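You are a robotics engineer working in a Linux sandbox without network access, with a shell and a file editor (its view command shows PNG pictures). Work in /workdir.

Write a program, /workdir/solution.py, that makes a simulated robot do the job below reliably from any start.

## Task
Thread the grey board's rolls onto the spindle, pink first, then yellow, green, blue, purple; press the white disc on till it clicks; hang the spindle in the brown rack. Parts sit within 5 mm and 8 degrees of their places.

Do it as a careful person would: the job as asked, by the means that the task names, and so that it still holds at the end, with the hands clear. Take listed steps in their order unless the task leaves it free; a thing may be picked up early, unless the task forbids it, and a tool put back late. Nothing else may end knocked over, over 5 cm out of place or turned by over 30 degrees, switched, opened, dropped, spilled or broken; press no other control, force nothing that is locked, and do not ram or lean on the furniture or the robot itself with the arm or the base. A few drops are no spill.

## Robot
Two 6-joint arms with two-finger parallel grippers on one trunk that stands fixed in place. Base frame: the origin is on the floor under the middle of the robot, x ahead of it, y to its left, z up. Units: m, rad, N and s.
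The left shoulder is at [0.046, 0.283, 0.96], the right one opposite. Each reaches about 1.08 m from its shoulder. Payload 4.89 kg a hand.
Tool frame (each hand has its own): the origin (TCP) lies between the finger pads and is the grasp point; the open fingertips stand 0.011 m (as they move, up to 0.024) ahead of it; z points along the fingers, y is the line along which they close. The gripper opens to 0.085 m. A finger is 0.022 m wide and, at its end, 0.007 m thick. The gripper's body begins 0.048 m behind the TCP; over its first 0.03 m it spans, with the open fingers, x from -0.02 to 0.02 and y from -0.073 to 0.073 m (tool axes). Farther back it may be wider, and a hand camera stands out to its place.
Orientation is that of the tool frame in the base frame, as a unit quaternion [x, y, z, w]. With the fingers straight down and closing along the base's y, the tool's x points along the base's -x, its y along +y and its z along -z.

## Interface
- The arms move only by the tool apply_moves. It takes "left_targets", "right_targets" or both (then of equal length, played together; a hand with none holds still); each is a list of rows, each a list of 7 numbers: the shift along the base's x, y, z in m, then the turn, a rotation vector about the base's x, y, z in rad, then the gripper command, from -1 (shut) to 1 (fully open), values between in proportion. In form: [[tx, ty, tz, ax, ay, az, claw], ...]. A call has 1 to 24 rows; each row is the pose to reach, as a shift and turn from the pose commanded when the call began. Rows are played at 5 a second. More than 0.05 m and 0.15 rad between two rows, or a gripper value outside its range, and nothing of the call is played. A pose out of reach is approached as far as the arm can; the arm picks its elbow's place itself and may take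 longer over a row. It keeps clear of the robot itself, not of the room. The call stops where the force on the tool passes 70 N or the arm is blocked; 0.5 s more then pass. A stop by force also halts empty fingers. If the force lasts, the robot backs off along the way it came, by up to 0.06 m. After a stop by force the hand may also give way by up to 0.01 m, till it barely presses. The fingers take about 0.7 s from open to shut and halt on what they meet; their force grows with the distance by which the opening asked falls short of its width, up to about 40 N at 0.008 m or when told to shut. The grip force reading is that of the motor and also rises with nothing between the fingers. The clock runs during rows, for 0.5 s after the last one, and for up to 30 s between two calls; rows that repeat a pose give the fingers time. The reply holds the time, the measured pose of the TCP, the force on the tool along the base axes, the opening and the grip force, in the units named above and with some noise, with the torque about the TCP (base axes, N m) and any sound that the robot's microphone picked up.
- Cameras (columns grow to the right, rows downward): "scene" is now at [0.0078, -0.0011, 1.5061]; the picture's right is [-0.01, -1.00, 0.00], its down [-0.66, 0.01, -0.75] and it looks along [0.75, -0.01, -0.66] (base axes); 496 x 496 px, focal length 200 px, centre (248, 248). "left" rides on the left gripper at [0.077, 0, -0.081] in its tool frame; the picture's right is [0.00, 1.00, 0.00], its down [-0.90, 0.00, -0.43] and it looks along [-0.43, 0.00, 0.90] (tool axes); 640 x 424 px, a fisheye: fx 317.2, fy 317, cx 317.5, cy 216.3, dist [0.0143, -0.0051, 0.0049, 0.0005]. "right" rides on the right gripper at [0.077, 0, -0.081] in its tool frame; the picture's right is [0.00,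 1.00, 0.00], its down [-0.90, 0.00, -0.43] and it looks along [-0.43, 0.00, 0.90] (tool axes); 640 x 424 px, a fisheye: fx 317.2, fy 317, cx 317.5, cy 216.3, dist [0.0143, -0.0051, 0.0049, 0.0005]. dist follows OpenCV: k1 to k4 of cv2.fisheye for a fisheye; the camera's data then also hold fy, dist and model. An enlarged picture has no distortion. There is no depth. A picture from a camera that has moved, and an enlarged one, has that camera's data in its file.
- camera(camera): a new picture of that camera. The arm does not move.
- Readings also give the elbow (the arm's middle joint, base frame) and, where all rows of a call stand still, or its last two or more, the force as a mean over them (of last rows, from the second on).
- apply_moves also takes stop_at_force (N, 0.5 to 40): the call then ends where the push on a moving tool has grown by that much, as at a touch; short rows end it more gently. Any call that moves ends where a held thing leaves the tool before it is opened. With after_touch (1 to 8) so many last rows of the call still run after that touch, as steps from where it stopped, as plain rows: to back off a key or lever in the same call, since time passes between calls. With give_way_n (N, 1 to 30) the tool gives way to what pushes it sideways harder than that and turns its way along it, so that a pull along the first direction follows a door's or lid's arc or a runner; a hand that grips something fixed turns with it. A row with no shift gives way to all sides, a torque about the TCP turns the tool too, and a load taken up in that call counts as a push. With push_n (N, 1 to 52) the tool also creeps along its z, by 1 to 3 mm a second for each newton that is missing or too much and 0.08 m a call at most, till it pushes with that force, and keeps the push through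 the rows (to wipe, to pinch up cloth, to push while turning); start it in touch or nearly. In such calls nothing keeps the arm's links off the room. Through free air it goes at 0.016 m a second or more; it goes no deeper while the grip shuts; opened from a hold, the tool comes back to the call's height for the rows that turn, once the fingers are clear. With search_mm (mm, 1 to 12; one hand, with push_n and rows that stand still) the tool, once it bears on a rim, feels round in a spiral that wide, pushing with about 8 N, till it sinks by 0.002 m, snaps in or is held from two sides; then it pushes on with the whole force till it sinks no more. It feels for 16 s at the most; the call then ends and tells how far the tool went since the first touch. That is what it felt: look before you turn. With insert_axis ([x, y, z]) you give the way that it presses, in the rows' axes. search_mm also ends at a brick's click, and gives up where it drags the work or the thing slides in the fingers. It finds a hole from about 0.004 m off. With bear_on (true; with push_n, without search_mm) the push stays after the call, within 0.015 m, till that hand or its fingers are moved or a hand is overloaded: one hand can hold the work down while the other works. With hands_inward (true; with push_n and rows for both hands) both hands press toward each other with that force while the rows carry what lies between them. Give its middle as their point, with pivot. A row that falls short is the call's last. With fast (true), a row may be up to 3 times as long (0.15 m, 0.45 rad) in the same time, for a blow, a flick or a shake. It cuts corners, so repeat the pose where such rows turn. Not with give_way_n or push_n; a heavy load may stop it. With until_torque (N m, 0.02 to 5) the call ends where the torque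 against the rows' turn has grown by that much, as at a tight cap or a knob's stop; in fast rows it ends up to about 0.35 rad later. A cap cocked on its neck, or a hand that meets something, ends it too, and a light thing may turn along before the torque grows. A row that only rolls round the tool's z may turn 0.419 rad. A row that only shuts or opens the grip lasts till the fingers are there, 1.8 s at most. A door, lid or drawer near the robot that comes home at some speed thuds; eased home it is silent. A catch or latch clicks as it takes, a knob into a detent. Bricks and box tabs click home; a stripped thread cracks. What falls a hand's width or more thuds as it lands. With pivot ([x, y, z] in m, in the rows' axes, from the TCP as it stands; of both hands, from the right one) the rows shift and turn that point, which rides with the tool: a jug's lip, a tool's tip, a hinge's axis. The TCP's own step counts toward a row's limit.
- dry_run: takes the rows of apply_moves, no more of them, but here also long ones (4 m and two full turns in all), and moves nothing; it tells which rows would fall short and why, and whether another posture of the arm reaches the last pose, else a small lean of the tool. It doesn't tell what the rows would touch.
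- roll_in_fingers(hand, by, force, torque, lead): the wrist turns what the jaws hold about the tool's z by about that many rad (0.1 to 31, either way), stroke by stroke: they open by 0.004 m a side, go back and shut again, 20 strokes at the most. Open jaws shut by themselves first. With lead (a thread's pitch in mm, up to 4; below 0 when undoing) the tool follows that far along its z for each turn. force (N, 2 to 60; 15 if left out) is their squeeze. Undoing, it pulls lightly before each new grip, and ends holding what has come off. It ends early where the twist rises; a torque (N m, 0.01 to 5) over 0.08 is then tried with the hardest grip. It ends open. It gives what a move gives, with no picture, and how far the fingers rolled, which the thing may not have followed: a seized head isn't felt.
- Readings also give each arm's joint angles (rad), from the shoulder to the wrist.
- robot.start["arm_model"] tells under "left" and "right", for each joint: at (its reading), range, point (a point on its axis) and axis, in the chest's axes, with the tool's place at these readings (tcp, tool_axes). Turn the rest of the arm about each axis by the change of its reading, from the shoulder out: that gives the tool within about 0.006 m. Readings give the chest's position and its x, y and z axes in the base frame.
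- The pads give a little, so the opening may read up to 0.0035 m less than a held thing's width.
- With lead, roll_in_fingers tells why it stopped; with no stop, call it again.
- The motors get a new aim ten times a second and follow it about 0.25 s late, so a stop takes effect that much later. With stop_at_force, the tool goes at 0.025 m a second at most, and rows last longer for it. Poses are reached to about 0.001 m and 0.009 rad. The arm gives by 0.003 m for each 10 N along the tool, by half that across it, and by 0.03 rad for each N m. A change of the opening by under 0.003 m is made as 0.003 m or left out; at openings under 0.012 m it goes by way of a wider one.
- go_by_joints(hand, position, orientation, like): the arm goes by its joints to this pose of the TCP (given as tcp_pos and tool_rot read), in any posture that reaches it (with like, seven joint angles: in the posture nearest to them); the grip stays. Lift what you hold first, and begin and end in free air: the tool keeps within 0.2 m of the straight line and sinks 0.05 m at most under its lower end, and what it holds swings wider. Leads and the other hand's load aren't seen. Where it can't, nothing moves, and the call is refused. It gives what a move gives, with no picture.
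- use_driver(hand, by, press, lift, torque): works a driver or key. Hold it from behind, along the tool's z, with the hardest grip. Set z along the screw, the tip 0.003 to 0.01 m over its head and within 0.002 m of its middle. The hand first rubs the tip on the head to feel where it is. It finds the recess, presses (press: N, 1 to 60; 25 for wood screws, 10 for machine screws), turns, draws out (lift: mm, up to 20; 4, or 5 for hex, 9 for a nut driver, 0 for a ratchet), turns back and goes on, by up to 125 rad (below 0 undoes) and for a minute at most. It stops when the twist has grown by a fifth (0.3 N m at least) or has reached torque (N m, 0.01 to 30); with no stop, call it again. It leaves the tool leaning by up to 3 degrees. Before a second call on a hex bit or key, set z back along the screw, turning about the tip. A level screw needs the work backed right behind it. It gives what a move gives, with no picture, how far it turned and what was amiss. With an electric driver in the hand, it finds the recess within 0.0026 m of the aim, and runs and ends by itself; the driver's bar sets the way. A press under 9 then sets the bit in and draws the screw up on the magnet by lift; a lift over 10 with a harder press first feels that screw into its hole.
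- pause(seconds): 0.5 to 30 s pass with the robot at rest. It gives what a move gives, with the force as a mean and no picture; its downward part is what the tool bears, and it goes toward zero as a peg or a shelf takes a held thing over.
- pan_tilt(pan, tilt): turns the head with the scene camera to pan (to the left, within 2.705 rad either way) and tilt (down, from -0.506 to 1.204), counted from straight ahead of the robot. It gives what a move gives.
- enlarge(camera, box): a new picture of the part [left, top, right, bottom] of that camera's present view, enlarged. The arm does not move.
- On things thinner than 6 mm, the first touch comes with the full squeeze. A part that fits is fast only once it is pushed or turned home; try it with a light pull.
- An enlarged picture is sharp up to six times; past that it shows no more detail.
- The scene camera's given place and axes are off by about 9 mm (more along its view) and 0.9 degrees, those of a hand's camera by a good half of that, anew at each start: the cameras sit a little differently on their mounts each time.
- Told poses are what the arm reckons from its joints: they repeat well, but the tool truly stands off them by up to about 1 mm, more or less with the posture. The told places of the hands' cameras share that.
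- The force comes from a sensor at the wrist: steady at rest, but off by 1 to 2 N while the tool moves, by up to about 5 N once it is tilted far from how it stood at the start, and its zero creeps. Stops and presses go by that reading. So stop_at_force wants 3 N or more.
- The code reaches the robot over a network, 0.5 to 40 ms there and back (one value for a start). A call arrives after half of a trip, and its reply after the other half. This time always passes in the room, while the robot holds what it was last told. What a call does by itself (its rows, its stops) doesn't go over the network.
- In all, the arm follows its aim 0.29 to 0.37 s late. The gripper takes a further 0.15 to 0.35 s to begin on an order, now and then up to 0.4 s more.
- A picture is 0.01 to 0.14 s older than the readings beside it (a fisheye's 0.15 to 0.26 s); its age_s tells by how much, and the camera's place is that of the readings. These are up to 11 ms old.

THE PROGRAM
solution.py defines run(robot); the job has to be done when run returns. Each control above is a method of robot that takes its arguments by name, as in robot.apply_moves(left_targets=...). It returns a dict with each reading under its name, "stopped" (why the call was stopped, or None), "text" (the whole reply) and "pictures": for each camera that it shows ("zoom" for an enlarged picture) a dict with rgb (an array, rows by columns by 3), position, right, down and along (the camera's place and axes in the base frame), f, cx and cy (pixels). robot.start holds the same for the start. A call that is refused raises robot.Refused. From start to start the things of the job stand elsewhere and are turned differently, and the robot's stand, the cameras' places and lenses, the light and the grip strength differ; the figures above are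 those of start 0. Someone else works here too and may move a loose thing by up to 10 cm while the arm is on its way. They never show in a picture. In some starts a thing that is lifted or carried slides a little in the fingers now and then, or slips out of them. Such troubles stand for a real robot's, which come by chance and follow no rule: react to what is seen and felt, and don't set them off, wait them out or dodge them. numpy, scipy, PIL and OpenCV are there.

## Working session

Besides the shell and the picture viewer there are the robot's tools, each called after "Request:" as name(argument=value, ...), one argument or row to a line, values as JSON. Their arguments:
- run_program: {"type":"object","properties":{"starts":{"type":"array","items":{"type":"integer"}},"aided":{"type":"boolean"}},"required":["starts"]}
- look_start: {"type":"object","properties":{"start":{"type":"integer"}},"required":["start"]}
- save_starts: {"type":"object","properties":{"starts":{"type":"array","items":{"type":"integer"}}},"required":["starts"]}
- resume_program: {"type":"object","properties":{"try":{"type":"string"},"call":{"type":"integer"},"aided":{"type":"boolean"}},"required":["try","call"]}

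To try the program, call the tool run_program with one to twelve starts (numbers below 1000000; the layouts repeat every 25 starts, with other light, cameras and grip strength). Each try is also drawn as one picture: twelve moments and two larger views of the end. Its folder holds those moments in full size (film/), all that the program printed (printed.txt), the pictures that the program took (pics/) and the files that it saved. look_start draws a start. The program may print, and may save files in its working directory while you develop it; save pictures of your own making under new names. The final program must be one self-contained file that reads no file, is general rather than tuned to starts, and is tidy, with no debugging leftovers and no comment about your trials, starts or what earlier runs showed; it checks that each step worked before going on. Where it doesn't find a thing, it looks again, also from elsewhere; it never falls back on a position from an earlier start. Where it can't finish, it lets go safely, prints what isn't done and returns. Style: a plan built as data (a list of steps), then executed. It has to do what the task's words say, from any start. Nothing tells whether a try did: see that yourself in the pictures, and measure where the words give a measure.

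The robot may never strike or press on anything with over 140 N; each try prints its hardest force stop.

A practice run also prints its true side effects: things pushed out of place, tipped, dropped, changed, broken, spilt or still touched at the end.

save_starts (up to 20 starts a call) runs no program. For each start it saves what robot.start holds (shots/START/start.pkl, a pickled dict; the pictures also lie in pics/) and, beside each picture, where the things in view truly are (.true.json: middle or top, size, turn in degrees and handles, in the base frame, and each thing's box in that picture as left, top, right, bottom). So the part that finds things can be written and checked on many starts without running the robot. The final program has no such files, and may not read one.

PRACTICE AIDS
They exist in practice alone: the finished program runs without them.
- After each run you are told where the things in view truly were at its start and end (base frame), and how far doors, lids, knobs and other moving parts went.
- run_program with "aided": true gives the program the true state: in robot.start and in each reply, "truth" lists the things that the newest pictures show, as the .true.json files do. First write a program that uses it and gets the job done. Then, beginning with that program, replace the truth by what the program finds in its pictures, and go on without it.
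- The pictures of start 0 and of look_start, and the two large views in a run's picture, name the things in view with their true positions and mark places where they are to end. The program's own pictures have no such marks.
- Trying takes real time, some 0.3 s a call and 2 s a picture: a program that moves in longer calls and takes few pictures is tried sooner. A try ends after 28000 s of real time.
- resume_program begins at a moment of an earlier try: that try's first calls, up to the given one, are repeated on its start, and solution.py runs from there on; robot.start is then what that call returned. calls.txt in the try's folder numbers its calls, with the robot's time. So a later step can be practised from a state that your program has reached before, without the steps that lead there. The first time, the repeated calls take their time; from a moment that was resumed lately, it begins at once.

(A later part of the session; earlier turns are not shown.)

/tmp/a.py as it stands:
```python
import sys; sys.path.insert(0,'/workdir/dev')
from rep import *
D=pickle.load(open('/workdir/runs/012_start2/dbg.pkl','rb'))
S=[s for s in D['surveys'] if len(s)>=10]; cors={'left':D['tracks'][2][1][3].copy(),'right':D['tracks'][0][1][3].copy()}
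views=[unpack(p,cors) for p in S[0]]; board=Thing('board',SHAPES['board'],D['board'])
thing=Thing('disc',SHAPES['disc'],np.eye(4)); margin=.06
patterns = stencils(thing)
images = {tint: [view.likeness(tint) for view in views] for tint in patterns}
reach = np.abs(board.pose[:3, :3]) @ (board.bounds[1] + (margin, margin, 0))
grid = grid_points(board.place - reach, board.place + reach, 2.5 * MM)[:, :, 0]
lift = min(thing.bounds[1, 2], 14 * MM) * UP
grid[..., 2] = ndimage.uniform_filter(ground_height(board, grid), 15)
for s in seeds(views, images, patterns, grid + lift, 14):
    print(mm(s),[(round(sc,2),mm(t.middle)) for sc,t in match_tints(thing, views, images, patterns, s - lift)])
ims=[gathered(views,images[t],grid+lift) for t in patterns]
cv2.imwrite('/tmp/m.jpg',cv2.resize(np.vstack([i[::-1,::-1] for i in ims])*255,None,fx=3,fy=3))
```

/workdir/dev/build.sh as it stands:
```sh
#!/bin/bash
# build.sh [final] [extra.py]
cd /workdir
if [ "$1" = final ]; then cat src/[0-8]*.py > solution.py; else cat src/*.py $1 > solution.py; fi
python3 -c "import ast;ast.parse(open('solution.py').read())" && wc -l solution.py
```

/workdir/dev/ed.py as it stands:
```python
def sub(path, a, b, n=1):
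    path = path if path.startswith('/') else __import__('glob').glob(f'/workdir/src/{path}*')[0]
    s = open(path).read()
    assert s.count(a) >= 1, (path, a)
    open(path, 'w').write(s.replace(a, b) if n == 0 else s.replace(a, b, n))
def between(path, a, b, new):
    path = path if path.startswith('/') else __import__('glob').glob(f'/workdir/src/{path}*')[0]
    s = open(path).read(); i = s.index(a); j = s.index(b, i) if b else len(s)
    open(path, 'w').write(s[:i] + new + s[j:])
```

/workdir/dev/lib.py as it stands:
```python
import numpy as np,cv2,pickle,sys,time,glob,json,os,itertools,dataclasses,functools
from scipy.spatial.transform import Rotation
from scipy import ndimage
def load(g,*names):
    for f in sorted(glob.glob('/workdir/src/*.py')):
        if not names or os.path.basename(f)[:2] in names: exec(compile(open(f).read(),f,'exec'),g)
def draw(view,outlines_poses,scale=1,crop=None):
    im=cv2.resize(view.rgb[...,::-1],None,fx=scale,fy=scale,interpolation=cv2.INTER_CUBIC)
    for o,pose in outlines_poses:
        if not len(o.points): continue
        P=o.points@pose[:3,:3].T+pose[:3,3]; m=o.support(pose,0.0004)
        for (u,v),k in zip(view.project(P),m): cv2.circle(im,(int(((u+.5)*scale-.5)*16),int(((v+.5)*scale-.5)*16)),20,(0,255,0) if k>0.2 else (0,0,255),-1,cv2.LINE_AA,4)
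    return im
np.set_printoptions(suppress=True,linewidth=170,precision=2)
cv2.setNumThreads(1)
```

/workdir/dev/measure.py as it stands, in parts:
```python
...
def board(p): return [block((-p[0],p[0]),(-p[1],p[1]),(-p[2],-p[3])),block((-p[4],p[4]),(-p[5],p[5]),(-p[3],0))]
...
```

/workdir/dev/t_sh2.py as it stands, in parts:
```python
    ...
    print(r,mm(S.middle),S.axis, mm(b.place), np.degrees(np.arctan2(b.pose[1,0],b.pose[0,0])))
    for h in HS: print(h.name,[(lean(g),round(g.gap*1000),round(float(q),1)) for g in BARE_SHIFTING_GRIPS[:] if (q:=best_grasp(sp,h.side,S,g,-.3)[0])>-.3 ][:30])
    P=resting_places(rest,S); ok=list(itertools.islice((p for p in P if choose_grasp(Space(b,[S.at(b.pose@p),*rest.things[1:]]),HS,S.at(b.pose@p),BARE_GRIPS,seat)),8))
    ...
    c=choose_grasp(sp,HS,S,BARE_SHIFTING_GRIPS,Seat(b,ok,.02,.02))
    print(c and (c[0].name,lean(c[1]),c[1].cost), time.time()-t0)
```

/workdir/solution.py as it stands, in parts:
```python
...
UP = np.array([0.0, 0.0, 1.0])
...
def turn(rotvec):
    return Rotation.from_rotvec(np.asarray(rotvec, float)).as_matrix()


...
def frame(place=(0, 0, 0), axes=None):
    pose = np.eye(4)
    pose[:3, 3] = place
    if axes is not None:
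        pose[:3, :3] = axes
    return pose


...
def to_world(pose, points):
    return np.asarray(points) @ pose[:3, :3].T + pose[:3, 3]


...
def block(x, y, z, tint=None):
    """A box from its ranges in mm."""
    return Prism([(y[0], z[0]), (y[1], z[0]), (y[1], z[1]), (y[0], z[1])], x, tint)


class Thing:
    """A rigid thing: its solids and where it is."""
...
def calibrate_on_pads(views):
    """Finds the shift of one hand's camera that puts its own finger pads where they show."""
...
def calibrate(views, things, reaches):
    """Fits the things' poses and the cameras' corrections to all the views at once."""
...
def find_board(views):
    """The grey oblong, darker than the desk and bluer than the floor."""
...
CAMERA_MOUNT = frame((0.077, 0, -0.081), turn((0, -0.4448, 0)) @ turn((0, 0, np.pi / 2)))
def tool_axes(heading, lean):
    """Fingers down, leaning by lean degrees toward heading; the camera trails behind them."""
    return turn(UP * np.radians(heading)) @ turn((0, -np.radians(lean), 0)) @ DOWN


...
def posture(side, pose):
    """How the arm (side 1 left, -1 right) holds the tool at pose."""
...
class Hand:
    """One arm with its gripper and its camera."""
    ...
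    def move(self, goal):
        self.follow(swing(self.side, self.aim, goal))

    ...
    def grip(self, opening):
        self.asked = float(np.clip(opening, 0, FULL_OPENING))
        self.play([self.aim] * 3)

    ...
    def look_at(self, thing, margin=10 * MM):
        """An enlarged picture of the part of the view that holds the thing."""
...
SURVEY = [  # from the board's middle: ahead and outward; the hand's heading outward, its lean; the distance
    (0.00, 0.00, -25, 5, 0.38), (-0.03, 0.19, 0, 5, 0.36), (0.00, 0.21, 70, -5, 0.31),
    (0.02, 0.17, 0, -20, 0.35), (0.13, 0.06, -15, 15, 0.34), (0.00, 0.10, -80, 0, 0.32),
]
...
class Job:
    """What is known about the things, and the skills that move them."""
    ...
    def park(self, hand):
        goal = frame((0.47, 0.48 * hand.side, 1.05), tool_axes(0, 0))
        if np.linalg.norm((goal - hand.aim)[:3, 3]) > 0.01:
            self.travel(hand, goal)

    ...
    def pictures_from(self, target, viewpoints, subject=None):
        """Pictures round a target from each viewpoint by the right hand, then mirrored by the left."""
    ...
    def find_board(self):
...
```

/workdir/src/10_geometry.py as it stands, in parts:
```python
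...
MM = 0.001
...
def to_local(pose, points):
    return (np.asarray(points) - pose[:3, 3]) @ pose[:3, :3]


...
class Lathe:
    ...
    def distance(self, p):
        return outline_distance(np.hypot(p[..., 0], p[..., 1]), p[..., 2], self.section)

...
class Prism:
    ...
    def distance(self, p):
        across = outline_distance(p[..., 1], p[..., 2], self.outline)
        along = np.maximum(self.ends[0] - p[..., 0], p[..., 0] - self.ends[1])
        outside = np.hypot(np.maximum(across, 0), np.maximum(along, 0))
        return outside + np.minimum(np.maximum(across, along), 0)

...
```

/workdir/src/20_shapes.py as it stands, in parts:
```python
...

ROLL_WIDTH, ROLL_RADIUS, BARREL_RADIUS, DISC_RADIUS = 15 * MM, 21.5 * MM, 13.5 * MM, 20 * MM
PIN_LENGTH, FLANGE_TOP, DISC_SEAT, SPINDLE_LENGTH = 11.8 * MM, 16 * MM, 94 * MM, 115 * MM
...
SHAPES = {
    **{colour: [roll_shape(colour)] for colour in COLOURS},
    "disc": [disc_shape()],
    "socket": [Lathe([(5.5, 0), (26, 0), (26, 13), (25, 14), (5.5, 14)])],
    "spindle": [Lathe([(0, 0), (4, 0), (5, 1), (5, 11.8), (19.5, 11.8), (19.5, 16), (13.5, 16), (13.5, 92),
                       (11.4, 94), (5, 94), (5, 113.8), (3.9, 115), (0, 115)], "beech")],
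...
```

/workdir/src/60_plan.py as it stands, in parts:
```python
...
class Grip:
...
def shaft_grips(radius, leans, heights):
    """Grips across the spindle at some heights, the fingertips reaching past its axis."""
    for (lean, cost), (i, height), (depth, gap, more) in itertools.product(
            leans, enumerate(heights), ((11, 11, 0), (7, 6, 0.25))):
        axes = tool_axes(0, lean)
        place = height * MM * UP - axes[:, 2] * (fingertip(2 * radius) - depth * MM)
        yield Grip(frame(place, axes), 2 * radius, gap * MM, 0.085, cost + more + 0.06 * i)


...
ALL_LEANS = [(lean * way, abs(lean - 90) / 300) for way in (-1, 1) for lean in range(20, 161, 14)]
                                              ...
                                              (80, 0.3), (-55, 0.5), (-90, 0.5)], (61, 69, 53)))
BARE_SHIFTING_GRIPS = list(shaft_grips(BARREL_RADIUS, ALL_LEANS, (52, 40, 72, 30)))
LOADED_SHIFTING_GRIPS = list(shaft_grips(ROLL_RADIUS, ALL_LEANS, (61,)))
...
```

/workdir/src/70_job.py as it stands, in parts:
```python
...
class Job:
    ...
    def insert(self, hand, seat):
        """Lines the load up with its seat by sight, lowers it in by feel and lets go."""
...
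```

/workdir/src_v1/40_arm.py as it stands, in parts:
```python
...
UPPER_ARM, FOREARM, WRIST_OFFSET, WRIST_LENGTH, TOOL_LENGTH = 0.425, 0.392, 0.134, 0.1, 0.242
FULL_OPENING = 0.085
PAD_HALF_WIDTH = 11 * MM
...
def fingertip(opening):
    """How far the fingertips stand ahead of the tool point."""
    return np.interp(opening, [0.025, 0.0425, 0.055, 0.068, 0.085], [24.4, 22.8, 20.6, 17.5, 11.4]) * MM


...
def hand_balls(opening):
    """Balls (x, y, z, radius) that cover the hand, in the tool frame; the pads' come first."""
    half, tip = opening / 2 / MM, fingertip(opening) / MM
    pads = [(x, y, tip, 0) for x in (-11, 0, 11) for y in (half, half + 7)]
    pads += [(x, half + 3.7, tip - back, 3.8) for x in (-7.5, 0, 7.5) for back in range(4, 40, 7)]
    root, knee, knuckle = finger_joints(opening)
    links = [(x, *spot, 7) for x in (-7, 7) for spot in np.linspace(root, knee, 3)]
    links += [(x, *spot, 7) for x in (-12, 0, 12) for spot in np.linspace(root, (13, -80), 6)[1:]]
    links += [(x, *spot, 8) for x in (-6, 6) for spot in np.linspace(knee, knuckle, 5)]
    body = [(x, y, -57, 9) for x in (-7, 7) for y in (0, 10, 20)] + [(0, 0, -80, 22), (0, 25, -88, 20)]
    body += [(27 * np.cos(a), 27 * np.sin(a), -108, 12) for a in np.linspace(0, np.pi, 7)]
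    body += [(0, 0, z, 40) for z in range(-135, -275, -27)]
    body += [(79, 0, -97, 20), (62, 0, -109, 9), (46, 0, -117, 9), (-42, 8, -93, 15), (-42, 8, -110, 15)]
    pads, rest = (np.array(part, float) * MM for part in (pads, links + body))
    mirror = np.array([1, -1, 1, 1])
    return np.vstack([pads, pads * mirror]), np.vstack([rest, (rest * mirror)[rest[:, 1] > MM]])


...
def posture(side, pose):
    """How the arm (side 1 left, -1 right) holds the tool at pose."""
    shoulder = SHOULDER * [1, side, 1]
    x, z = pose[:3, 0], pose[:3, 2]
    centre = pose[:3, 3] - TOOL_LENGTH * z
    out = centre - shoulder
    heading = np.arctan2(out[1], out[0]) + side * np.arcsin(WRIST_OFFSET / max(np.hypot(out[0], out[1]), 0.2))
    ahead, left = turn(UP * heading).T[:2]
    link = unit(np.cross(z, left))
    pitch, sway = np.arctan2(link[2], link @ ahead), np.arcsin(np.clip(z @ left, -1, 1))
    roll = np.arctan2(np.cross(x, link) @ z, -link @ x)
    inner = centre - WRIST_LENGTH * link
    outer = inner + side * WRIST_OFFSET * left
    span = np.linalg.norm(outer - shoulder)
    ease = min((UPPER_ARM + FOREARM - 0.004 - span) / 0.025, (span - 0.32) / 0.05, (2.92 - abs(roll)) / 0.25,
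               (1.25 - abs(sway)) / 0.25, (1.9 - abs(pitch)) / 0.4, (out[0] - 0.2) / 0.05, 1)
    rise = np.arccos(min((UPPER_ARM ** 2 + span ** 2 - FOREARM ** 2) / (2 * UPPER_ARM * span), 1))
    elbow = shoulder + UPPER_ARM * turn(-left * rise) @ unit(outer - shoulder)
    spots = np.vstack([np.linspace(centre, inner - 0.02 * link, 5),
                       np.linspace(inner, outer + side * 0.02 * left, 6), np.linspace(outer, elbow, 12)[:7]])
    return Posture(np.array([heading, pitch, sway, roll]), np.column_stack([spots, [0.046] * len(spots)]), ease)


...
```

```bash
cd /workdir; cat src/[0-7]* > solution.py; cat >> solution.py <<'E'
def run(robot):
    job = Job(robot); job.find_board()
    L, Rh = job.hands
    views = job.pictures_from(job.board.place, SURVEY)
    for hand in job.hands:
        calibrate_on_pads([view for view in views if view.correction is hand.correction][:4])
    calibrate(views, [job.board], (8, 8, 6, 6, 4, 4, 3, 3, 2, 2, 1.5, 1, 1))
    job.park(L); job.park(Rh); Rh.grip(.049)
    out = []
    centre = np.array([.7, -.1, 1.0])
    ax = tool_axes(-90, 70)
    pose = frame(centre - ax @ to_world(CAMERA_MOUNT, .35 * UP), ax)
    assert posture(1, pose).ease > 0
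    L.move(pose)
    for k, heading in enumerate((0, 45, 90, -90)):
        axes = turn((np.radians(30), 0, 0)) @ tool_axes(heading, 0)
        p = frame(centre + .1 * axes[:, 2], axes)
        print(posture(-1, p).ease)
        if posture(-1, p).ease < 0: continue
        Rh.move(p)
        v = L.look_at(Thing('x', [block((-90, 90), (-60, 60), (-90, 90))], frame(centre)))
        out.append((v.rgb, v.pose, v.focal * (1 + v.correction[6]), v.centre, Rh.pose))
    import pickle; pickle.dump(out, open('o.pkl', 'wb'))
E
cat src/[0-6]* > /tmp/a.py; cat >> /tmp/a.py <<'E'
centre = np.array([.7, -.1, 1.0]); ax = tool_axes(-90, 70)
pose = frame(centre - ax @ to_world(CAMERA_MOUNT, .35 * UP), ax); print(posture(1,pose).ease, pose[:3,3], (ax@CAMERA_MOUNT[:3,:3])[:,2])
for heading in (0,45,90,-90):
    axes = turn((np.radians(30), 0, 0)) @ tool_axes(heading, 0); print(axes[:,2],posture(-1,frame(centre + .1 * axes[:, 2], axes)).ease)
E
python3 /tmp/a.py
```

```text
0.21351684399496484 [0.7        0.14594669 1.01119691] [ 2.21027859e-16 -9.95420985e-01  9.55879822e-02]
[ 0.         0.5       -0.8660254] 1
[ 0.         0.5       -0.8660254] 1
[ 0.         0.5       -0.8660254] 1
[ 0.         0.5       -0.8660254] 1
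```

```bash
cd /workdir; sed -i 's/turn((np.radians(30), 0, 0)) @ tool_axes(heading, 0)/tool_axes(heading, 0)/' solution.py
```

```text
(no output)
```

Request:
run_program(
  starts=[0],
  aided=true,
)

```text
start 0: the program ran to its end; ended at 111 s after 46 calls; force stops 0; side effects: none; picture: runs/019_start0/film.png
truly, at the start (base frame, m): walnut tape rack middle [0.881, -0.114, 0.791], turned 92.0 degrees; wooden spindle middle [1.062, -0.05, 0.766], turned 75.0 degrees; pink washi roll middle [0.816, 0.188, 0.766], turned -2.0 degrees; yellow washi roll middle [0.979, -0.296, 0.765], turned -82.0 degrees; green washi roll middle [0.792, 0.091, 0.766], turned -64.0 degrees; blue washi roll middle [0.748, -0.045, 0.766], turned 141.0 degrees; purple washi roll middle [0.774, -0.128, 0.766], turned -24.0 degrees; end disc middle [0.972, -0.173, 0.762], turned 9.0 degrees; grey craft board middle [0.848, -0.082, 0.761], turned -88.0 degrees
truly, at the end (base frame, m): walnut tape rack middle [0.881, -0.114, 0.791], turned 92.0 degrees; wooden spindle middle [1.062, -0.05, 0.766], turned 75.0 degrees; pink washi roll middle [0.816, 0.188, 0.766], turned -2.0 degrees; yellow washi roll middle [0.979, -0.296, 0.765], turned -82.0 degrees; green washi roll middle [0.792, 0.091, 0.766], turned -64.0 degrees; blue washi roll middle [0.748, -0.045, 0.766], turned 141.0 degrees; purple washi roll middle [0.774, -0.128, 0.766], turned -24.0 degrees; end disc middle [0.972, -0.173, 0.762], turned 9.0 degrees; grey craft board middle [0.848, -0.082, 0.761], turned -88.0 degrees; curl of backing paper middle [1.07, -0.038, 0.753], its own corners [[1.098, -0.022, 0.75], [1.044, -0.062, 0.75], [1.048, -0.065, 0.752], [1.099, -0.023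, 0.756]], 100% lying open; pen cap middle [0.999, 0.24, 0.756], turned -88.0 degrees; bead page marker middle [1.092, -0.121, 0.755], turned to 0.4 degrees (shut -100.0, open 100.0); bead page marker middle [1.093, -0.138, 0.755], turned to 0.4 degrees (shut -100.0, open 100.0); black journal pen middle [0.997, 0.294, 0.755], turned -88.0 degrees
truly, parts that move: bead page marker turns from -100 (shut) to 100 (open) degrees: 0.4 at the start, 0.4 to 0.4 on the way, 0.4 at the end; bead page marker turns from -100 (shut) to 100 (open) degrees: 0.4 at the start, 0.4 to 0.4 on the way, 0.4 at the end; bead page marker turns from -100 (shut) to 100 (open) degrees: 0.4 at the start, 0.4 to 0.4 on the way, 0.4 at the end
1
1
1
1
```

```bash
cd /workdir/dev; cat > t_hand.py <<'E'
from rep import *
import pickle
out=pickle.load(open('/workdir/runs/019_start0/o.pkl','rb')); ims=[]; BALLS=len(sys.argv)>1
for k in (0,2):
    rgb,cam,f,c,T=out[k]; im=cv2.resize((255*(rgb[...,::-1]/255)**.55).astype(np.uint8),None,fx=1.3,fy=1.3,interpolation=cv2.INTER_CUBIC)
    def pr(p):
        q=to_local(cam,to_world(T,np.array(p,float))); return ((q[:2]/q[2]*f+c+.5)*1.3-.5),f[0]*1.3/q[2]
    if not BALLS:
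      for a in range(-100,101,20):
        for z in range(-200,21,20):
            p=(a*MM,0,z*MM) if k==0 else (-.045,a*MM,z*MM)
            u,_=pr(p); cv2.circle(im,tuple(int(round(x)) for x in u),2,(0,0,255) if a==0 or z==-100 else (0,255,255),-1)
    else:
      for x,y,z,r in hand_balls(.049)[1]:
        u,s=pr((x,y,z)); cv2.circle(im,tuple(int(round(x)) for x in u),int(r*s),(0,255,0),1)
    print(to_local(T,cam[:3,3]).round(3))
    ims.append(im)
cv2.imwrite('/tmp/m.jpg',np.hstack(ims))
E
sed -i '1a import sys' t_hand.py; python3 t_hand.py
```

```text
[-0.    0.34 -0.07]
[-0.34 -0.01 -0.07]
```

View /tmp/m.jpg

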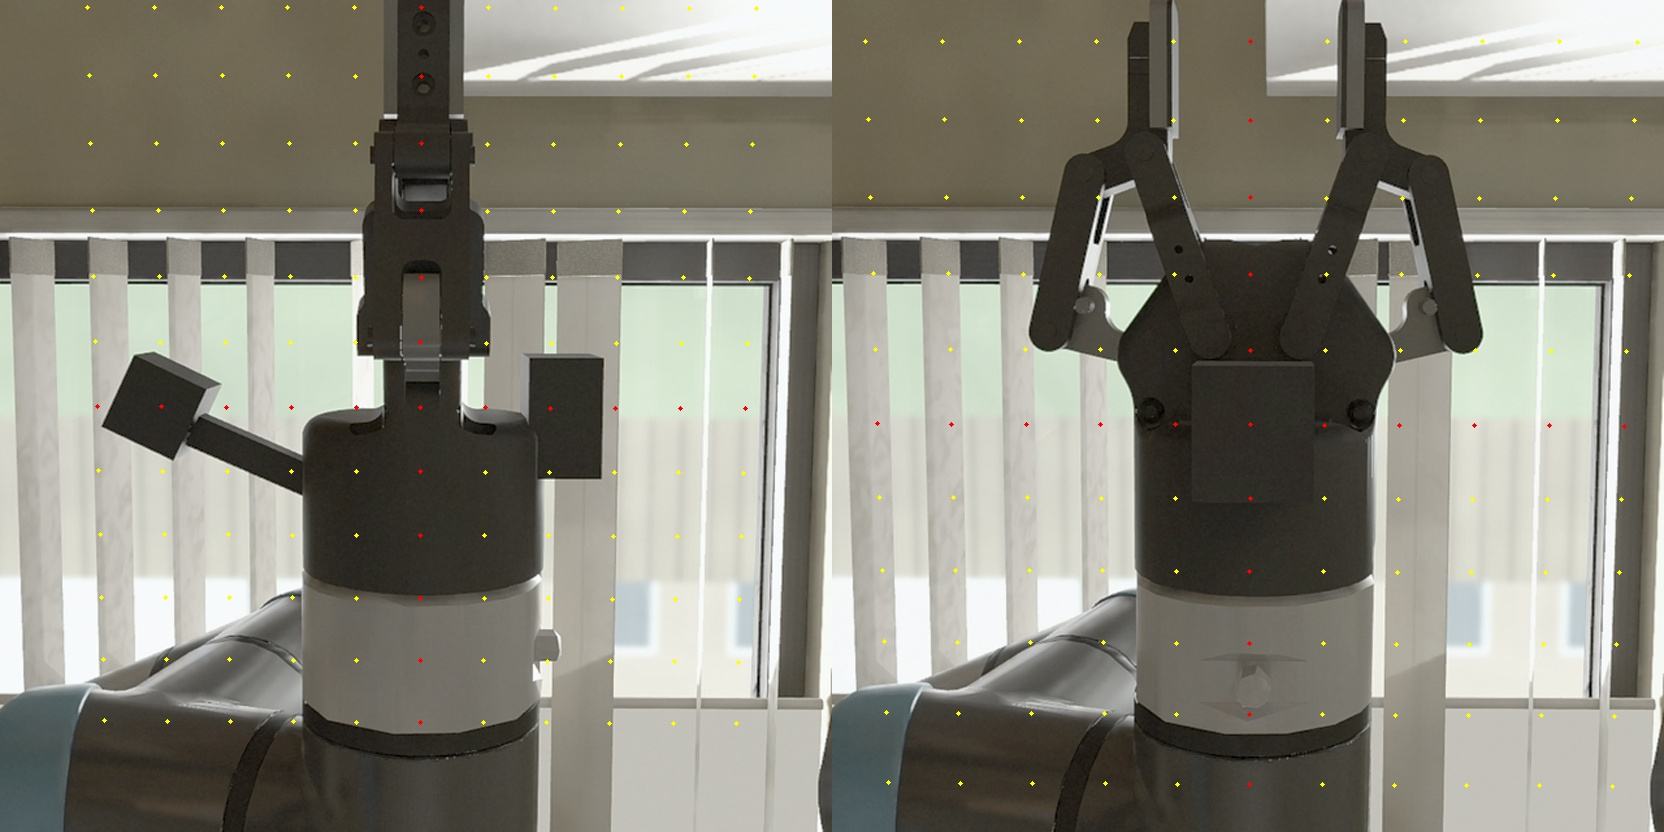

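```bash
cd /workdir; ls runs/017_start0/film runs/017_start0/pics; python3 -c "
import cv2,glob; a=cv2.imread('runs/017_start0/film.png'); print(a.shape); h=a.shape[0]; cv2.imwrite('/tmp/m.jpg',a[int(h*.5):])"
```

```text
runs/017_start0/film:
00_122s.png
01_122s.png
02_122s.png
03_134s.png
04_134s.png
05_134s.png
06_134s.png
07_134s.png
08_134s.png
09_138s.png
10_138s.png
11_138s.png

runs/017_start0/pics:
057_left.json
057_left.png
058_right.json
058_right.png
062_zoom.json
062_zoom.png
064_zoom.json
064_zoom.png
(1000, 1280, 3)
```

View /tmp/m.jpg

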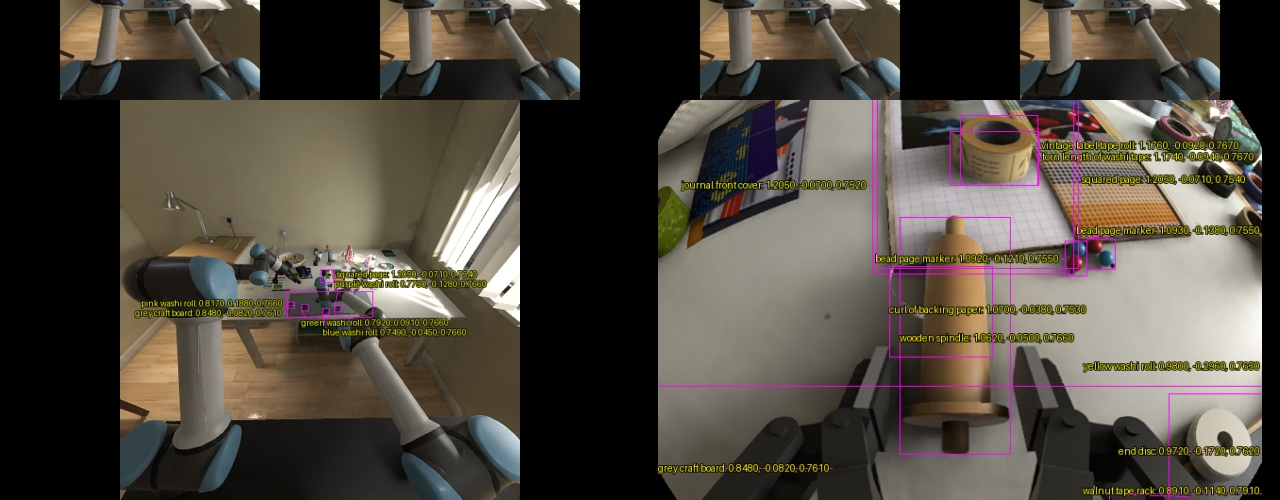

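```bash
cd /workdir; cat src/[0-6]* > solution.py; cat >> solution.py <<'E'
import pickle
def run(robot):
    r = robot.camera(camera='left'); r2 = robot.camera(camera='right')
    class R:
        start = {**robot.start, **r, 'pictures': {**r['pictures'], **r2['pictures']}}
        def __getattr__(s, n): return getattr(robot, n)
    L, Rh = Hand(R(), 'left'), Hand(R(), 'right')
    target = np.array([.83, -.17, .86])
    out = []
    for heading, lean in ((-60, 65), (-20, 60), (-90, 60)):
        axes = tool_axes(heading, lean)
        pose = frame(target - axes @ to_world(CAMERA_MOUNT, .42 * UP), axes)
        pose[2, 3] = max(pose[2, 3], .9)
        if posture(1, pose).ease < 0: continue
        L.move(pose)
        v = L.look_at(Thing('x', [block((-110, 110), (-110, 110), (-110, 110))], frame(target)))
        out.append((v.rgb, v.pose, v.focal, v.centre, Rh.pose))
    pickle.dump((out, {k: v for k, v in L.reading.items() if k.startswith('right')}), open('o.pkl', 'wb'))
E
cat src/[0-6]* > /tmp/a.py; cat >> /tmp/a.py <<'E'
target = np.array([.83, -.17, .86])
for heading, lean in ((-60, 65), (-20, 60), (-90, 60)):
        axes = tool_axes(heading, lean)
        pose = frame(target - axes @ to_world(CAMERA_MOUNT, .42 * UP), axes); pose[2, 3] = max(pose[2, 3], .9); print(pose[:3,3],posture(1,pose).ease, posture(1,pose).balls[:,2].min())
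E
python3 /tmp/a.py
```

```text
[0.6729838  0.10196004 0.9       ] 1 0.9153625905183113
[ 0.53864955 -0.06395711  0.9192452 ] 1 0.9380172383179678
[0.83       0.14004867 0.9192452 ] 0.8349627538621265 1.0402452027998834
```

```bash
cd /workdir; sed -i 's/((-60, 65), (-20, 60), (-90, 60))/((-60, 68), (-35, 68))/' solution.py
```

```text
(no output)
```

Request:
resume_program(
  try="015_start0",
  call=42,
  aided=true,
)

```text
start 0: the program ran to its end; ended at 140 s after 7 calls; force stops 0; side effects: washi stand is still touched; picture: runs/020_start0/film.png
truly, at the start (base frame, m): walnut tape rack middle [0.881, -0.114, 0.791], turned 92.0 degrees; wooden spindle middle [1.062, -0.05, 0.766], turned 75.0 degrees; pink washi roll middle [0.816, 0.188, 0.766], turned -2.0 degrees; yellow washi roll middle [0.979, -0.296, 0.765], turned -82.0 degrees; green washi roll middle [0.792, 0.091, 0.766], turned -64.0 degrees; blue washi roll middle [0.748, -0.045, 0.766], turned 141.0 degrees; purple washi roll middle [0.774, -0.128, 0.766], turned -24.0 degrees; end disc middle [0.972, -0.173, 0.762], turned 9.0 degrees; grey craft board middle [0.848, -0.082, 0.761], turned -88.0 degrees
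truly, at the end (base frame, m): walnut tape rack middle [0.89, -0.114, 0.791], turned 93.0 degrees; wooden spindle middle [1.062, -0.05, 0.766], turned 75.0 degrees; pink washi roll middle [0.817, 0.188, 0.766], turned -2.0 degrees; yellow washi roll middle [0.98, -0.296, 0.765], turned -82.0 degrees; green washi roll middle [0.792, 0.091, 0.766], turned -64.0 degrees; blue washi roll middle [0.749, -0.045, 0.766], turned 141.0 degrees; purple washi roll middle [0.775, -0.128, 0.766], turned -24.0 degrees; end disc middle [0.972, -0.172, 0.762], turned 9.0 degrees; curl of backing paper middle [1.07, -0.038, 0.753], its own corners [[1.098, -0.022, 0.75], [1.044, -0.062, 0.75], [1.048, -0.065, 0.752], [1.099, -0.023, 0.756]], 100% lying open; bead page marker middle [1.092, -0.121, 0.755], turned to 0.4 degrees (shut -100.0, open 100.0); bead page marker middle [1.093, -0.138, 0.755], turned to 0.4 degrees (shut -100.0, open 100.0); torn length of washi tape middle [1.174, -0.094, 0.767], its own corners [[1.181, -0.064, 0.755], [1.199, -0.085, 0.755], [1.198, -0.085, 0.778], [1.181, -0.064, 0.778]], 19% lying open; vintage label tape roll middle [1.176, -0.092, 0.767], turned -88.0 degrees; grey craft board middle [0.848, -0.081, 0.761], turned -88.0 degrees; squared page middle [1.205, -0.071, 0.754], turned to 180.0 degrees (shut 0.0, open 180.0); journal front cover middle [1.205, -0.07, 0.752], turned to 180.0 degrees (shut 0.0, open 180.0)
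truly, parts that move: bead page marker turns from -100 (shut) to 100 (open) degrees: 0.4 at the start, 0.4 to 0.4 on the way, 0.4 at the end; bead page marker turns from -100 (shut) to 100 (open) degrees: 0.4 at the start, 0.4 to 0.4 on the way, 0.4 at the end; squared page turns from 0 (shut) to 180 (open) degrees: 180 at the start, 180 to 180 on the way, 180 at the end; journal front cover turns from 0 (shut) to 180 (open) degrees: 180 at the start, 180 to 180 on the way, 180 at the end
```

```bash
cd /workdir/dev; cat > t_hand2.py <<'E'
from rep import *
import pickle,sys
out,rd=pickle.load(open('/workdir/runs/020_start0/o.pkl','rb')); ims=[]
print({k:np.round(v,3).tolist() for k,v in rd.items() if 'joint' in k or 'elbow' in k})
for rgb,cam,f,c,T in out:
    im=cv2.resize((255*(rgb[...,::-1]/255)**.6).astype(np.uint8),None,fx=1.2,fy=1.2,interpolation=cv2.INTER_CUBIC)
    st=posture(-1,T)
    for b in st.balls[:13]:
        q=to_local(cam,b[:3]); u=(q[:2]/q[2]*f+c)*1.2; cv2.circle(im,tuple(int(round(x)) for x in u),int(b[3]*f[0]*1.2/q[2]),(0,255,0),1)
    ims.append(im)
print(st.wrist, st.balls[[0,4,5,10,11]].round(3))
cv2.imwrite('/tmp/m.jpg',np.hstack(ims))
E
python3 t_hand2.py
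```

```text
{'right_joint angles': [0.323, 1.539, 0.0, 0.339, 2.71, 1.922, -2.838], 'right_elbow': [0.461, -0.279, 0.973]}
[ 0.32  0.84 -0.35 -2.84] [[ 0.84 -0.02  0.94  0.05]
 [ 0.76 -0.04  0.85  0.05]
 [ 0.78 -0.04  0.86  0.05]
 [ 0.82 -0.19  0.86  0.05]
 [ 0.82 -0.17  0.86  0.05]]
```

View /tmp/m.jpg

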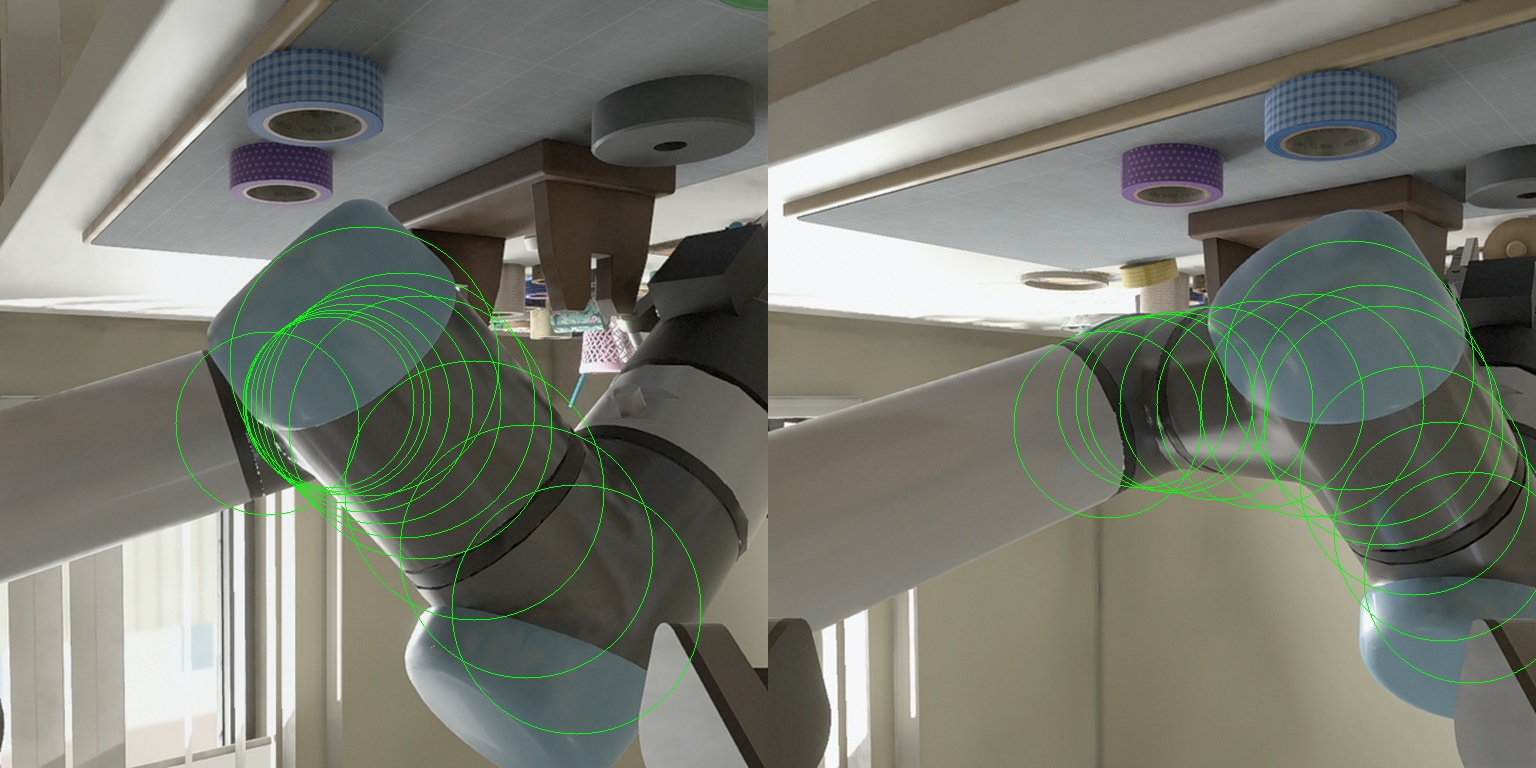

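```bash
cd /workdir; export OMP_NUM_THREADS=1; python3 - <<'E'
import sys; sys.path.insert(0,'dev')
from ed import *
between('40','    spots = np.vstack([np.linspace(centre, inner','    return Posture','''    spots = np.vstack([centre - WRIST_CAP * z, np.linspace(centre, inner - WRIST_CAP * link, 6),
                       np.linspace(inner, outer + side * WRIST_CAP * left, 7), np.linspace(outer, elbow, 12)[1:7]])
''')
sub('40','[0.046] * len(spots)','[0.047] * len(spots)')
sub('40','FULL_OPENING = 0.085','WRIST_CAP = 0.035      # how far the balls that cover a wrist joint go on past its axis\nFULL_OPENING = 0.085')
sub('40','''    body += [(79, 0, -97, 20), (62, 0, -109, 9), (46, 0, -117, 9), (-42, 8, -93, 15), (-42, 8, -110, 15)]
''','''    body += [(80, 0, -100, 21), (62, 0, -111, 9), (46, 0, -119, 9)] + [(-45, 8, z, 13) for z in (-90, -101, -113)]
''')
sub('60','''        place = height * MM * UP - axes[:, 2] * (fingertip(2 * radius) - depth * MM)
        yield Grip(frame(place, axes), 2 * radius, gap * MM, 0.085, cost + more + 0.06 * i)
''','''        pose = frame(height * MM * UP - axes[:, 2] * (fingertip(2 * radius) - depth * MM), axes)
        shut = hand_balls(2 * radius)[0]
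        if np.all(SHAPES["spindle"][0].distance(to_world(pose, shut[:, :3])) - shut[:, 3] > -0.5 * MM):
            yield Grip(pose, 2 * radius, gap * MM, 0.085, cost + more + 0.06 * i)
''')
sub('60','BARE_SHIFTING_GRIPS = list(shaft_grips(BARREL_RADIUS, ALL_LEANS, (52, 40, 72, 30)))','''BARE_SHIFTING_GRIPS = [*shaft_grips(BARREL_RADIUS, ALL_LEANS, (52, 40, 72, 32)),
                       *shaft_grips(FLANGE_RADIUS, [(lean, cost + 0.3) for lean, cost in ALL_LEANS], (14,))]''')
sub('20','ROLL_WIDTH, ROLL_RADIUS, BARREL_RADIUS, DISC_RADIUS = 15 * MM, 21.5 * MM, 13.5 * MM, 20 * MM','ROLL_WIDTH, ROLL_RADIUS, BARREL_RADIUS, FLANGE_RADIUS, DISC_RADIUS = 15 * MM, 21.5 * MM, 13.5 * MM, 19.5 * MM, 20 * MM')
E
cd dev; sed -i 's/print(h.name,\[(lean(g),round(g.gap\*1000),/print(h.name,[(lean(g),round(g.width*1000),round(g.gap*1000),/; s/-.3)\[0\])>-.3 \]\[:30\]/-.1)[0])>-.1 ][-14:]/; s/print(len(P),len(ok),.*/print(len(P),len(ok))/; s/c\[1\].cost)/c[1].width,c[1].cost)/' t_sh2.py; python3 t_sh2.py 014_start0 014_start2; cat t_far.py | head -30
```

```text
014_start0 [1061.8, -50.0, 765.7] [ 0.99 -0.13 -0.1 ] [848.1, -82.1, 758.0] 2.021893264971792
left [(-132, 39, 11, -0.0), (132, 39, 11, -0.0)]
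right [(-132, 39, 11, 0.1), (-132, 39, 6, 0.6), (-146, 39, 11, 0.3), (-146, 39, 6, 0.3), (132, 39, 11, 0.1), (132, 39, 6, 0.2)]
36 8
('right', -132, 0.039, 0.69) 9.737592220306396
014_start2 [946.9, -49.0, 765.2] [ 1.    0.03 -0.09] [749.8, 9.4, 758.6] 0.035161554412476544
left [(132, 27, 11, 1.0), (132, 27, 6, 0.8), (-104, 39, 6, 0.7), (-118, 39, 11, 0.8), (-118, 39, 6, 0.8), (-132, 39, 11, 0.7), (-132, 39, 6, 0.7), (-146, 39, 11, 0.4), (-146, 39, 6, 0.4), (104, 39, 6, 0.8), (118, 39, 11, 1.0), (118, 39, 6, 1.0), (132, 39, 11, 1.0), (132, 39, 6, 1.0)]
right [(-118, 39, 11, 0.1), (-118, 39, 6, 0.3), (-132, 39, 11, 0.0), (-132, 39, 6, 0.0), (-146, 39, 11, -0.0), (-146, 39, 6, -0.0), (104, 39, 11, 1.0), (104, 39, 6, 1.0), (118, 39, 11, 1.0), (118, 39, 6, 1.0), (132, 39, 11, 1.0), (132, 39, 6, 1.0), (146, 39, 11, -0.0), (146, 39, 6, -0.0)]
36 8
('right', 118, 0.027, 0.09333333333333334) 7.066082954406738
from t_shift import *
def go(a):
    r,dx,yaw=a; b,W=world(r); S=W['spindle']; S=W['spindle']=S.turned(UP*yaw).at(shifted(S.turned(UP*yaw).pose,[dx,0,0]))
    sp=Space(b,W.values()); rest=sp.without('spindle'); t0=time.time()
    c=choose_grasp(sp,HS,S,BARE_SHIFTING_GRIPS,Seat(b,resting_places(rest,S)[:8],.02,.02))
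    return f"{r} {S.middle[0]:.2f} yaw {np.degrees(yaw):.0f} {c and (c[0].name,lean(c[1]),round(c[1].cost,2),round(grasp_room(sp,c[0].side,S,c[1],S.pose@c[2]),1))} {time.time()-t0:.0f}s"
if __name__=='__main__':
    with Pool(2) as p: print('\n'.join(p.map(go,[(r,dx,y) for r in('013_start0','008_start14') for dx,y in[(0,0),(.02,0),(.04,0),(0,.5),(0,-.5),(-.03,1.5),(0,3.1)]]+[('013_start2',0,0),('008_start16',0,0),('008_start20',0,0)],1)))
```

```bash
cd /workdir/dev; export OMP_NUM_THREADS=1 OPENBLAS_NUM_THREADS=1; python3 t_far.py; cd ..; dev/build.sh; sed -n '/== .*stand/,$p' runs/015_start14/log.txt | grep -v 'track#.*n[12] moved \[-\?0\.., -\?0\.., -\?0\..\]' | cut -c1-160 | sed 's/, /,/g' | head -120
```

```text
013_start0 1.06 yaw 0 ('right', -132, 0.69, np.float64(0.6)) 3s
013_start0 1.08 yaw 0 ('right', -132, 0.69, np.float64(0.3)) 3s
013_start0 1.10 yaw 0 None 3s
013_start0 1.06 yaw 29 ('right', 132, 0.44, 1) 2s
013_start0 1.06 yaw -29 ('left', 146, 0.74, np.float64(0.5)) 3s
013_start0 1.03 yaw 86 ('right', -132, 0.69, np.float64(0.4)) 4s
013_start0 1.06 yaw 178 None 3s
008_start14 1.05 yaw 0 ('right', 132, 0.2, 1) 1s
008_start14 1.07 yaw 0 ('right', 132, 0.2, np.float64(0.9)) 1s
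008_start14 1.09 yaw 0 ('right', 132, 0.44, 1) 2s
008_start14 1.05 yaw 29 ('right', -118, 0.39, np.float64(0.7)) 3s
008_start14 1.05 yaw -29 ('right', -132, 0.44, np.float64(0.9)) 3s
008_start14 1.02 yaw 86 ('right', -104, 0.6, np.float64(0.2)) 4s
008_start14 1.05 yaw 178 ('right', -62, 0.46, 1) 2s
013_start2 0.95 yaw 0 ('right', 118, 0.09, 1) 0s
008_start16 0.94 yaw 0 ('right', 118, 0.09, 1) 0s
008_start20 0.96 yaw 0 ('right', 118, 0.09, 1) 0s
1622 solution.py
== [37] stand the spindle in the board's socket
  grasp spindle None
  grasp spindle right lean 132 cost 0.20
  [40] grip right 49.0 -> 49.1 0.1N
  [46] feel short -0.1 off [0.2,0.5,0.1] F [0.8,0.8,0.0]
!! [46-47] SHIFT spindle [-2.0,1.0,0.0] yaw 0.0 tilt 94
  [47] grip right 19.0 -> 26.5 29.3N
  [52] apply_moves stopped=stopped in row 8 (right hand): TOUCH; the co {}
  [52] feel short 10.2 off [0.1,0.1,10.2] F [1.8,0.9,1.2]
  [53] grip right 35.5 -> 35.1 0.0N
  [55] track#2 spindle sup 0.55 n2 moved [-3.1,-0.0,-0.4] turned 1.1 true@55 [-0.4,-0.1,0.8] tilt 95.5/95 
  grasp spindle right lean -65 cost 0.32
  [56] grip right 49.0 -> 49.1 0.0N
  [64] feel short -0.3 off [-0.1,0.6,-0.2] F [-1.1,-0.7,0.1]
  [65] grip right 19.0 -> 26.5 29.8N
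  [67] apply_moves stopped=stopped in row 12 (right hand): the held thing left the tool; the commanded pose is now the measured one {}
!! [67] TROUBLE the spindle slipped out of the fingers
  search spindle [0.52,0.24,0.13] at [791.8,-348.3,775.8] true@99 [-0.2,-0.3,0.8] tilt 95.1/95
== [99] stand the spindle in the board's socket
  grasp spindle right lean -65 cost 0.20
  [102] grip right 49.0 -> 49.7 0.1N
  [106] track#12 spindle sup 0.57 n2 moved [3.7,-1.4,2.1] turned 0.6 true@106 [3.6,-1.6,2.7] tilt 95.3/95 
!! [106] TROUBLE the spindle lies otherwise than it seemed
  [138] track#21 spindle sup 0.54 n2 moved [-3.4,1.4,-2.5] turned 0.4 true@138 [0.2,-0.2,0.2] tilt 95.3/95 
== [138] stand the spindle in the board's socket
  grasp spindle right lean -65 cost 0.20
  [141] grip right 49.0 -> 49.7 0.1N
  [145] track#22 spindle sup 0.56 n2 moved [0.1,-0.3,1.0] turned 0.4 true@145 [0.3,-0.5,1.1] tilt 95.0/95 
  [147] feel short -0.6 off [-0.4,0.2,-0.4] F [-1.3,-0.2,0.1]
  [148] grip right 19.0 -> 26.5 29.8N
  [157] feel short 1.1 off [-0.7,0.5,1.1] F [0.1,1.3,4.0]
  [158] grip right 35.5 -> 35.1 0.1N
== [160] thread the pink roll
  grasp pink right lean -35 cost 0.10
  [161] grip right 57.0 -> 57.2 0.1N
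  [167] feel short 0.2 off [-0.8,0.1,-0.0] F [-0.3,-0.1,0.9]
  [168] grip right 35.0 -> 43.2 36.8N
  [173] track#27 pink sup 0.67 n2 moved [-0.4,0.6,1.3] turned 0.2 true@173 [-0.0,0.0,-0.5] tilt 0.3/0 
!! [175-176] SHIFT spindle [-2.0,1.0,1.0] yaw -1.0 tilt 2
  [176] feel short 0.2 off [0.2,-0.3,0.2] F [4.2,-0.1,1.7]
!! [176-177] SHIFT spindle [3.0,-1.0,-1.0] yaw 0.0 tilt 0
  [177] grip right 51.9 -> 52.1 0.0N
== [179] thread the yellow roll
  grasp yellow right lean -25 cost 0.00
  [180] grip right 57.0 -> 56.7 0.1N
  [188] feel short -0.1 off [-0.6,0.3,-0.3] F [0.1,0.4,0.5]
  [189] grip right 35.0 -> 43.2 37.6N
  [193] apply_moves stopped=stopped in row 12 (right hand): the held thing left the tool; the commanded pose is now the measured one {}
!! [193] TROUBLE the yellow slipped out of the fingers
  [224] track#37 spindle sup 0.52 n2 moved [2.2,-0.7,-1.4] turned 0.1 true@224 [0.6,-0.3,0.3] tilt 0.1/0 
  search yellow [0.39,0.39,0.31] at [908.8,-259.3,780.9] true@224 [-0.2,-0.3,0.9] tilt 38.7/0
== [237] thread the yellow roll
  grasp yellow right lean -35 cost 0.10
  [241] grip right 57.0 -> 57.2 0.1N
  [244] track#39 yellow sup 0.50 n2 moved [-0.1,0.2,1.1] turned 0.8 true@244 [-0.1,-0.1,2.1] tilt 33.2/0 
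  [246] feel short 0.1 off [0.4,0.1,0.1] F [-0.6,0.1,0.5]
  [247] grip right 35.0 -> 43.2 37.3N
  [252] track#40 yellow sup 0.43 n2 moved [0.1,-0.3,-1.8] turned 8.8 true@252 [1.5,-0.8,-2.6] tilt 8.6/31 
  [253] track#41 spindle sup 0.59 n1 moved [-1.2,0.2,-0.3] turned 0.0 true@253 [-0.6,-0.1,-0.1] tilt 0.0/0 
  [255] apply_moves stopped=stopped in row 12 (right hand): TOUCH; the c {}
  [255] feel short 52.7 off [0.3,-0.0,52.7] F [-0.5,0.7,0.8]
  [256] grip right 51.9 -> 52.1 0.0N
== [258] thread the green roll
  grasp green right lean -25 cost 0.00
  [259] grip right 57.0 -> 56.7 0.1N
  [265] track#43 green sup 0.70 n2 moved [-0.7,-0.6,-1.1] turned 0.0 true@265 [-0.1,-0.5,-0.9] tilt 0.0/0 
  [267] feel short 0.4 off [-0.5,0.2,0.3] F [-0.8,0.5,1.0]
  [268] grip right 35.0 -> 42.9 37.1N
  [274] feel short 1.2 off [-0.2,-0.2,1.2] F [0.0,0.6,3.3]
  [275] grip right 51.9 -> 52.1 0.0N
== [277] thread the blue roll
  grasp blue right lean -25 cost 0.00
  [278] grip right 57.0 -> 56.7 0.0N
  [285] feel short -0.3 off [-0.5,0.2,-0.0] F [-1.2,-0.5,0.1]
  [286] grip right 35.0 -> 43.2 37.4N
  [288] apply_moves stopped=stopped in row 24 (right hand): the held thing left the tool; the commanded pose is now the measured one {}
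!! [288] TROUBLE the blue slipped out of the fingers
  search blue [0.6] at [806.5,-309.4,766.4] true@320 [0.5,-0.4,0.4] tilt 0.5/0
== [320] thread the blue roll
  grasp blue right lean -25 cost 0.00
  [323] grip right 57.0 -> 57.2 0.1N
  [327] track#53 blue sup 0.76 n2 moved [-0.7,-0.3,-1.0] turned 0.2 true@327 [-0.3,-0.7,-0.7] tilt 0.2/0 
  [329] feel short -0.0 off [0.3,0.1,0.1] F [0.2,0.7,0.3]
  [330] grip right 35.0 -> 43.2 37.1N
  [336] feel short 0.7 off [0.0,0.1,0.7] F [0.3,0.6,2.8]
  [337] grip right 52.2 -> 52.4 0.1N
== [339] thread the purple roll
  grasp purple right lean -25 cost 0.00
  [340] grip right 57.0 -> 57.2 0.1N
  [344] track#57 purple sup 0.68 n2 moved [-0.7,-0.4,-1.5] turned 0.1 true@344 [-0.3,-0.6,-0.8] tilt 0.1/0 
  [346] feel short -0.3 off [0.2,0.3,-0.3] F [0.1,1.0,0.6]
  [347] grip right 35.0 -> 43.2 36.9N
  [353] feel short 0.5 off [-0.1,0.0,0.5] F [0.9,0.4,2.3]
  [354] grip right 52.2 -> 52.1 0.1N
  [356] track#60 purple sup 0.71 n1 moved [-0.1,-0.2,-1.0] turned 0.0 true@356 [-0.1,-0.3,-0.7] tilt 0.0/0 
== [356] set the white disc on
  grasp disc right lean -15 cost 0.00
  [357] grip right 54.0 -> 55.1 0.1N
  [364] feel short -0.3 off [0.4,-0.3,-0.2] F [-0.5,0.6,0.9]
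  [365] grip right 32.0 -> 39.7 29.4N
  [372] apply_moves stopped=stopped in row 8 (right hand): TOUCH; the co {}
  [372] feel short 2.6 off [0.2,0.2,2.6] F [-0.1,0.4,1.1]
  [373] grip right 48.7 -> 49.1 0.0N
  [375] track#64 disc sup 0.57 n1 moved [0.3,0.3,1.4] turned 0.0 true@375 [-0.5,-0.0,-0.8] tilt 0.0/0 
== [375] press the disc till it clicks
  grasp spindle right lean -0 cost 0.00
  [376] grip right 18.0 -> 18.4 0.1N
  [379] track#65 spindle sup 0.54 n1 moved [1.4,0.8,1.5] turned 0.0 true@379 [1.6,0.5,1.3] tilt 0.0/0 
  [382] apply_moves stopped=stopped in row 3 (right hand): TOUCH; the co {}
  [382] feel short 4.0 off [-0.3,0.3,4.0] F [-0.5,0.5,1.4]
  [390] apply_moves stopped=None {'heard': 'snap'}
  [392] pressed
== [393] hang the spindle in the rack
  grasp spindle right lean 60 cost 0.00
  [394] grip right 65.0 -> 65.1 0.1N
  [400] feel short -0.3 off [0.1,0.1,-0.5] F [0.3,1.7,-0.1]
  [401] grip right 35.0 -> 43.2 37.1N
  [407] track#67 spindle sup 0.59 n2 moved [-1.8,-2.3,-1.0] turned 0.9 true@407 [1.0,0.4,-0.5] tilt 90.9/90 
  [408] track#68 rack sup 0.54 n1 moved [-0.5,0.2,-1.8] turned 0.0 true@408 [-0.2,-0.3,-0.8] tilt 0.0/0 
  [410] feel short 0.4 off [-0.1,-0.1,0.4] F [-0.2,0.8,-0.2]
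```

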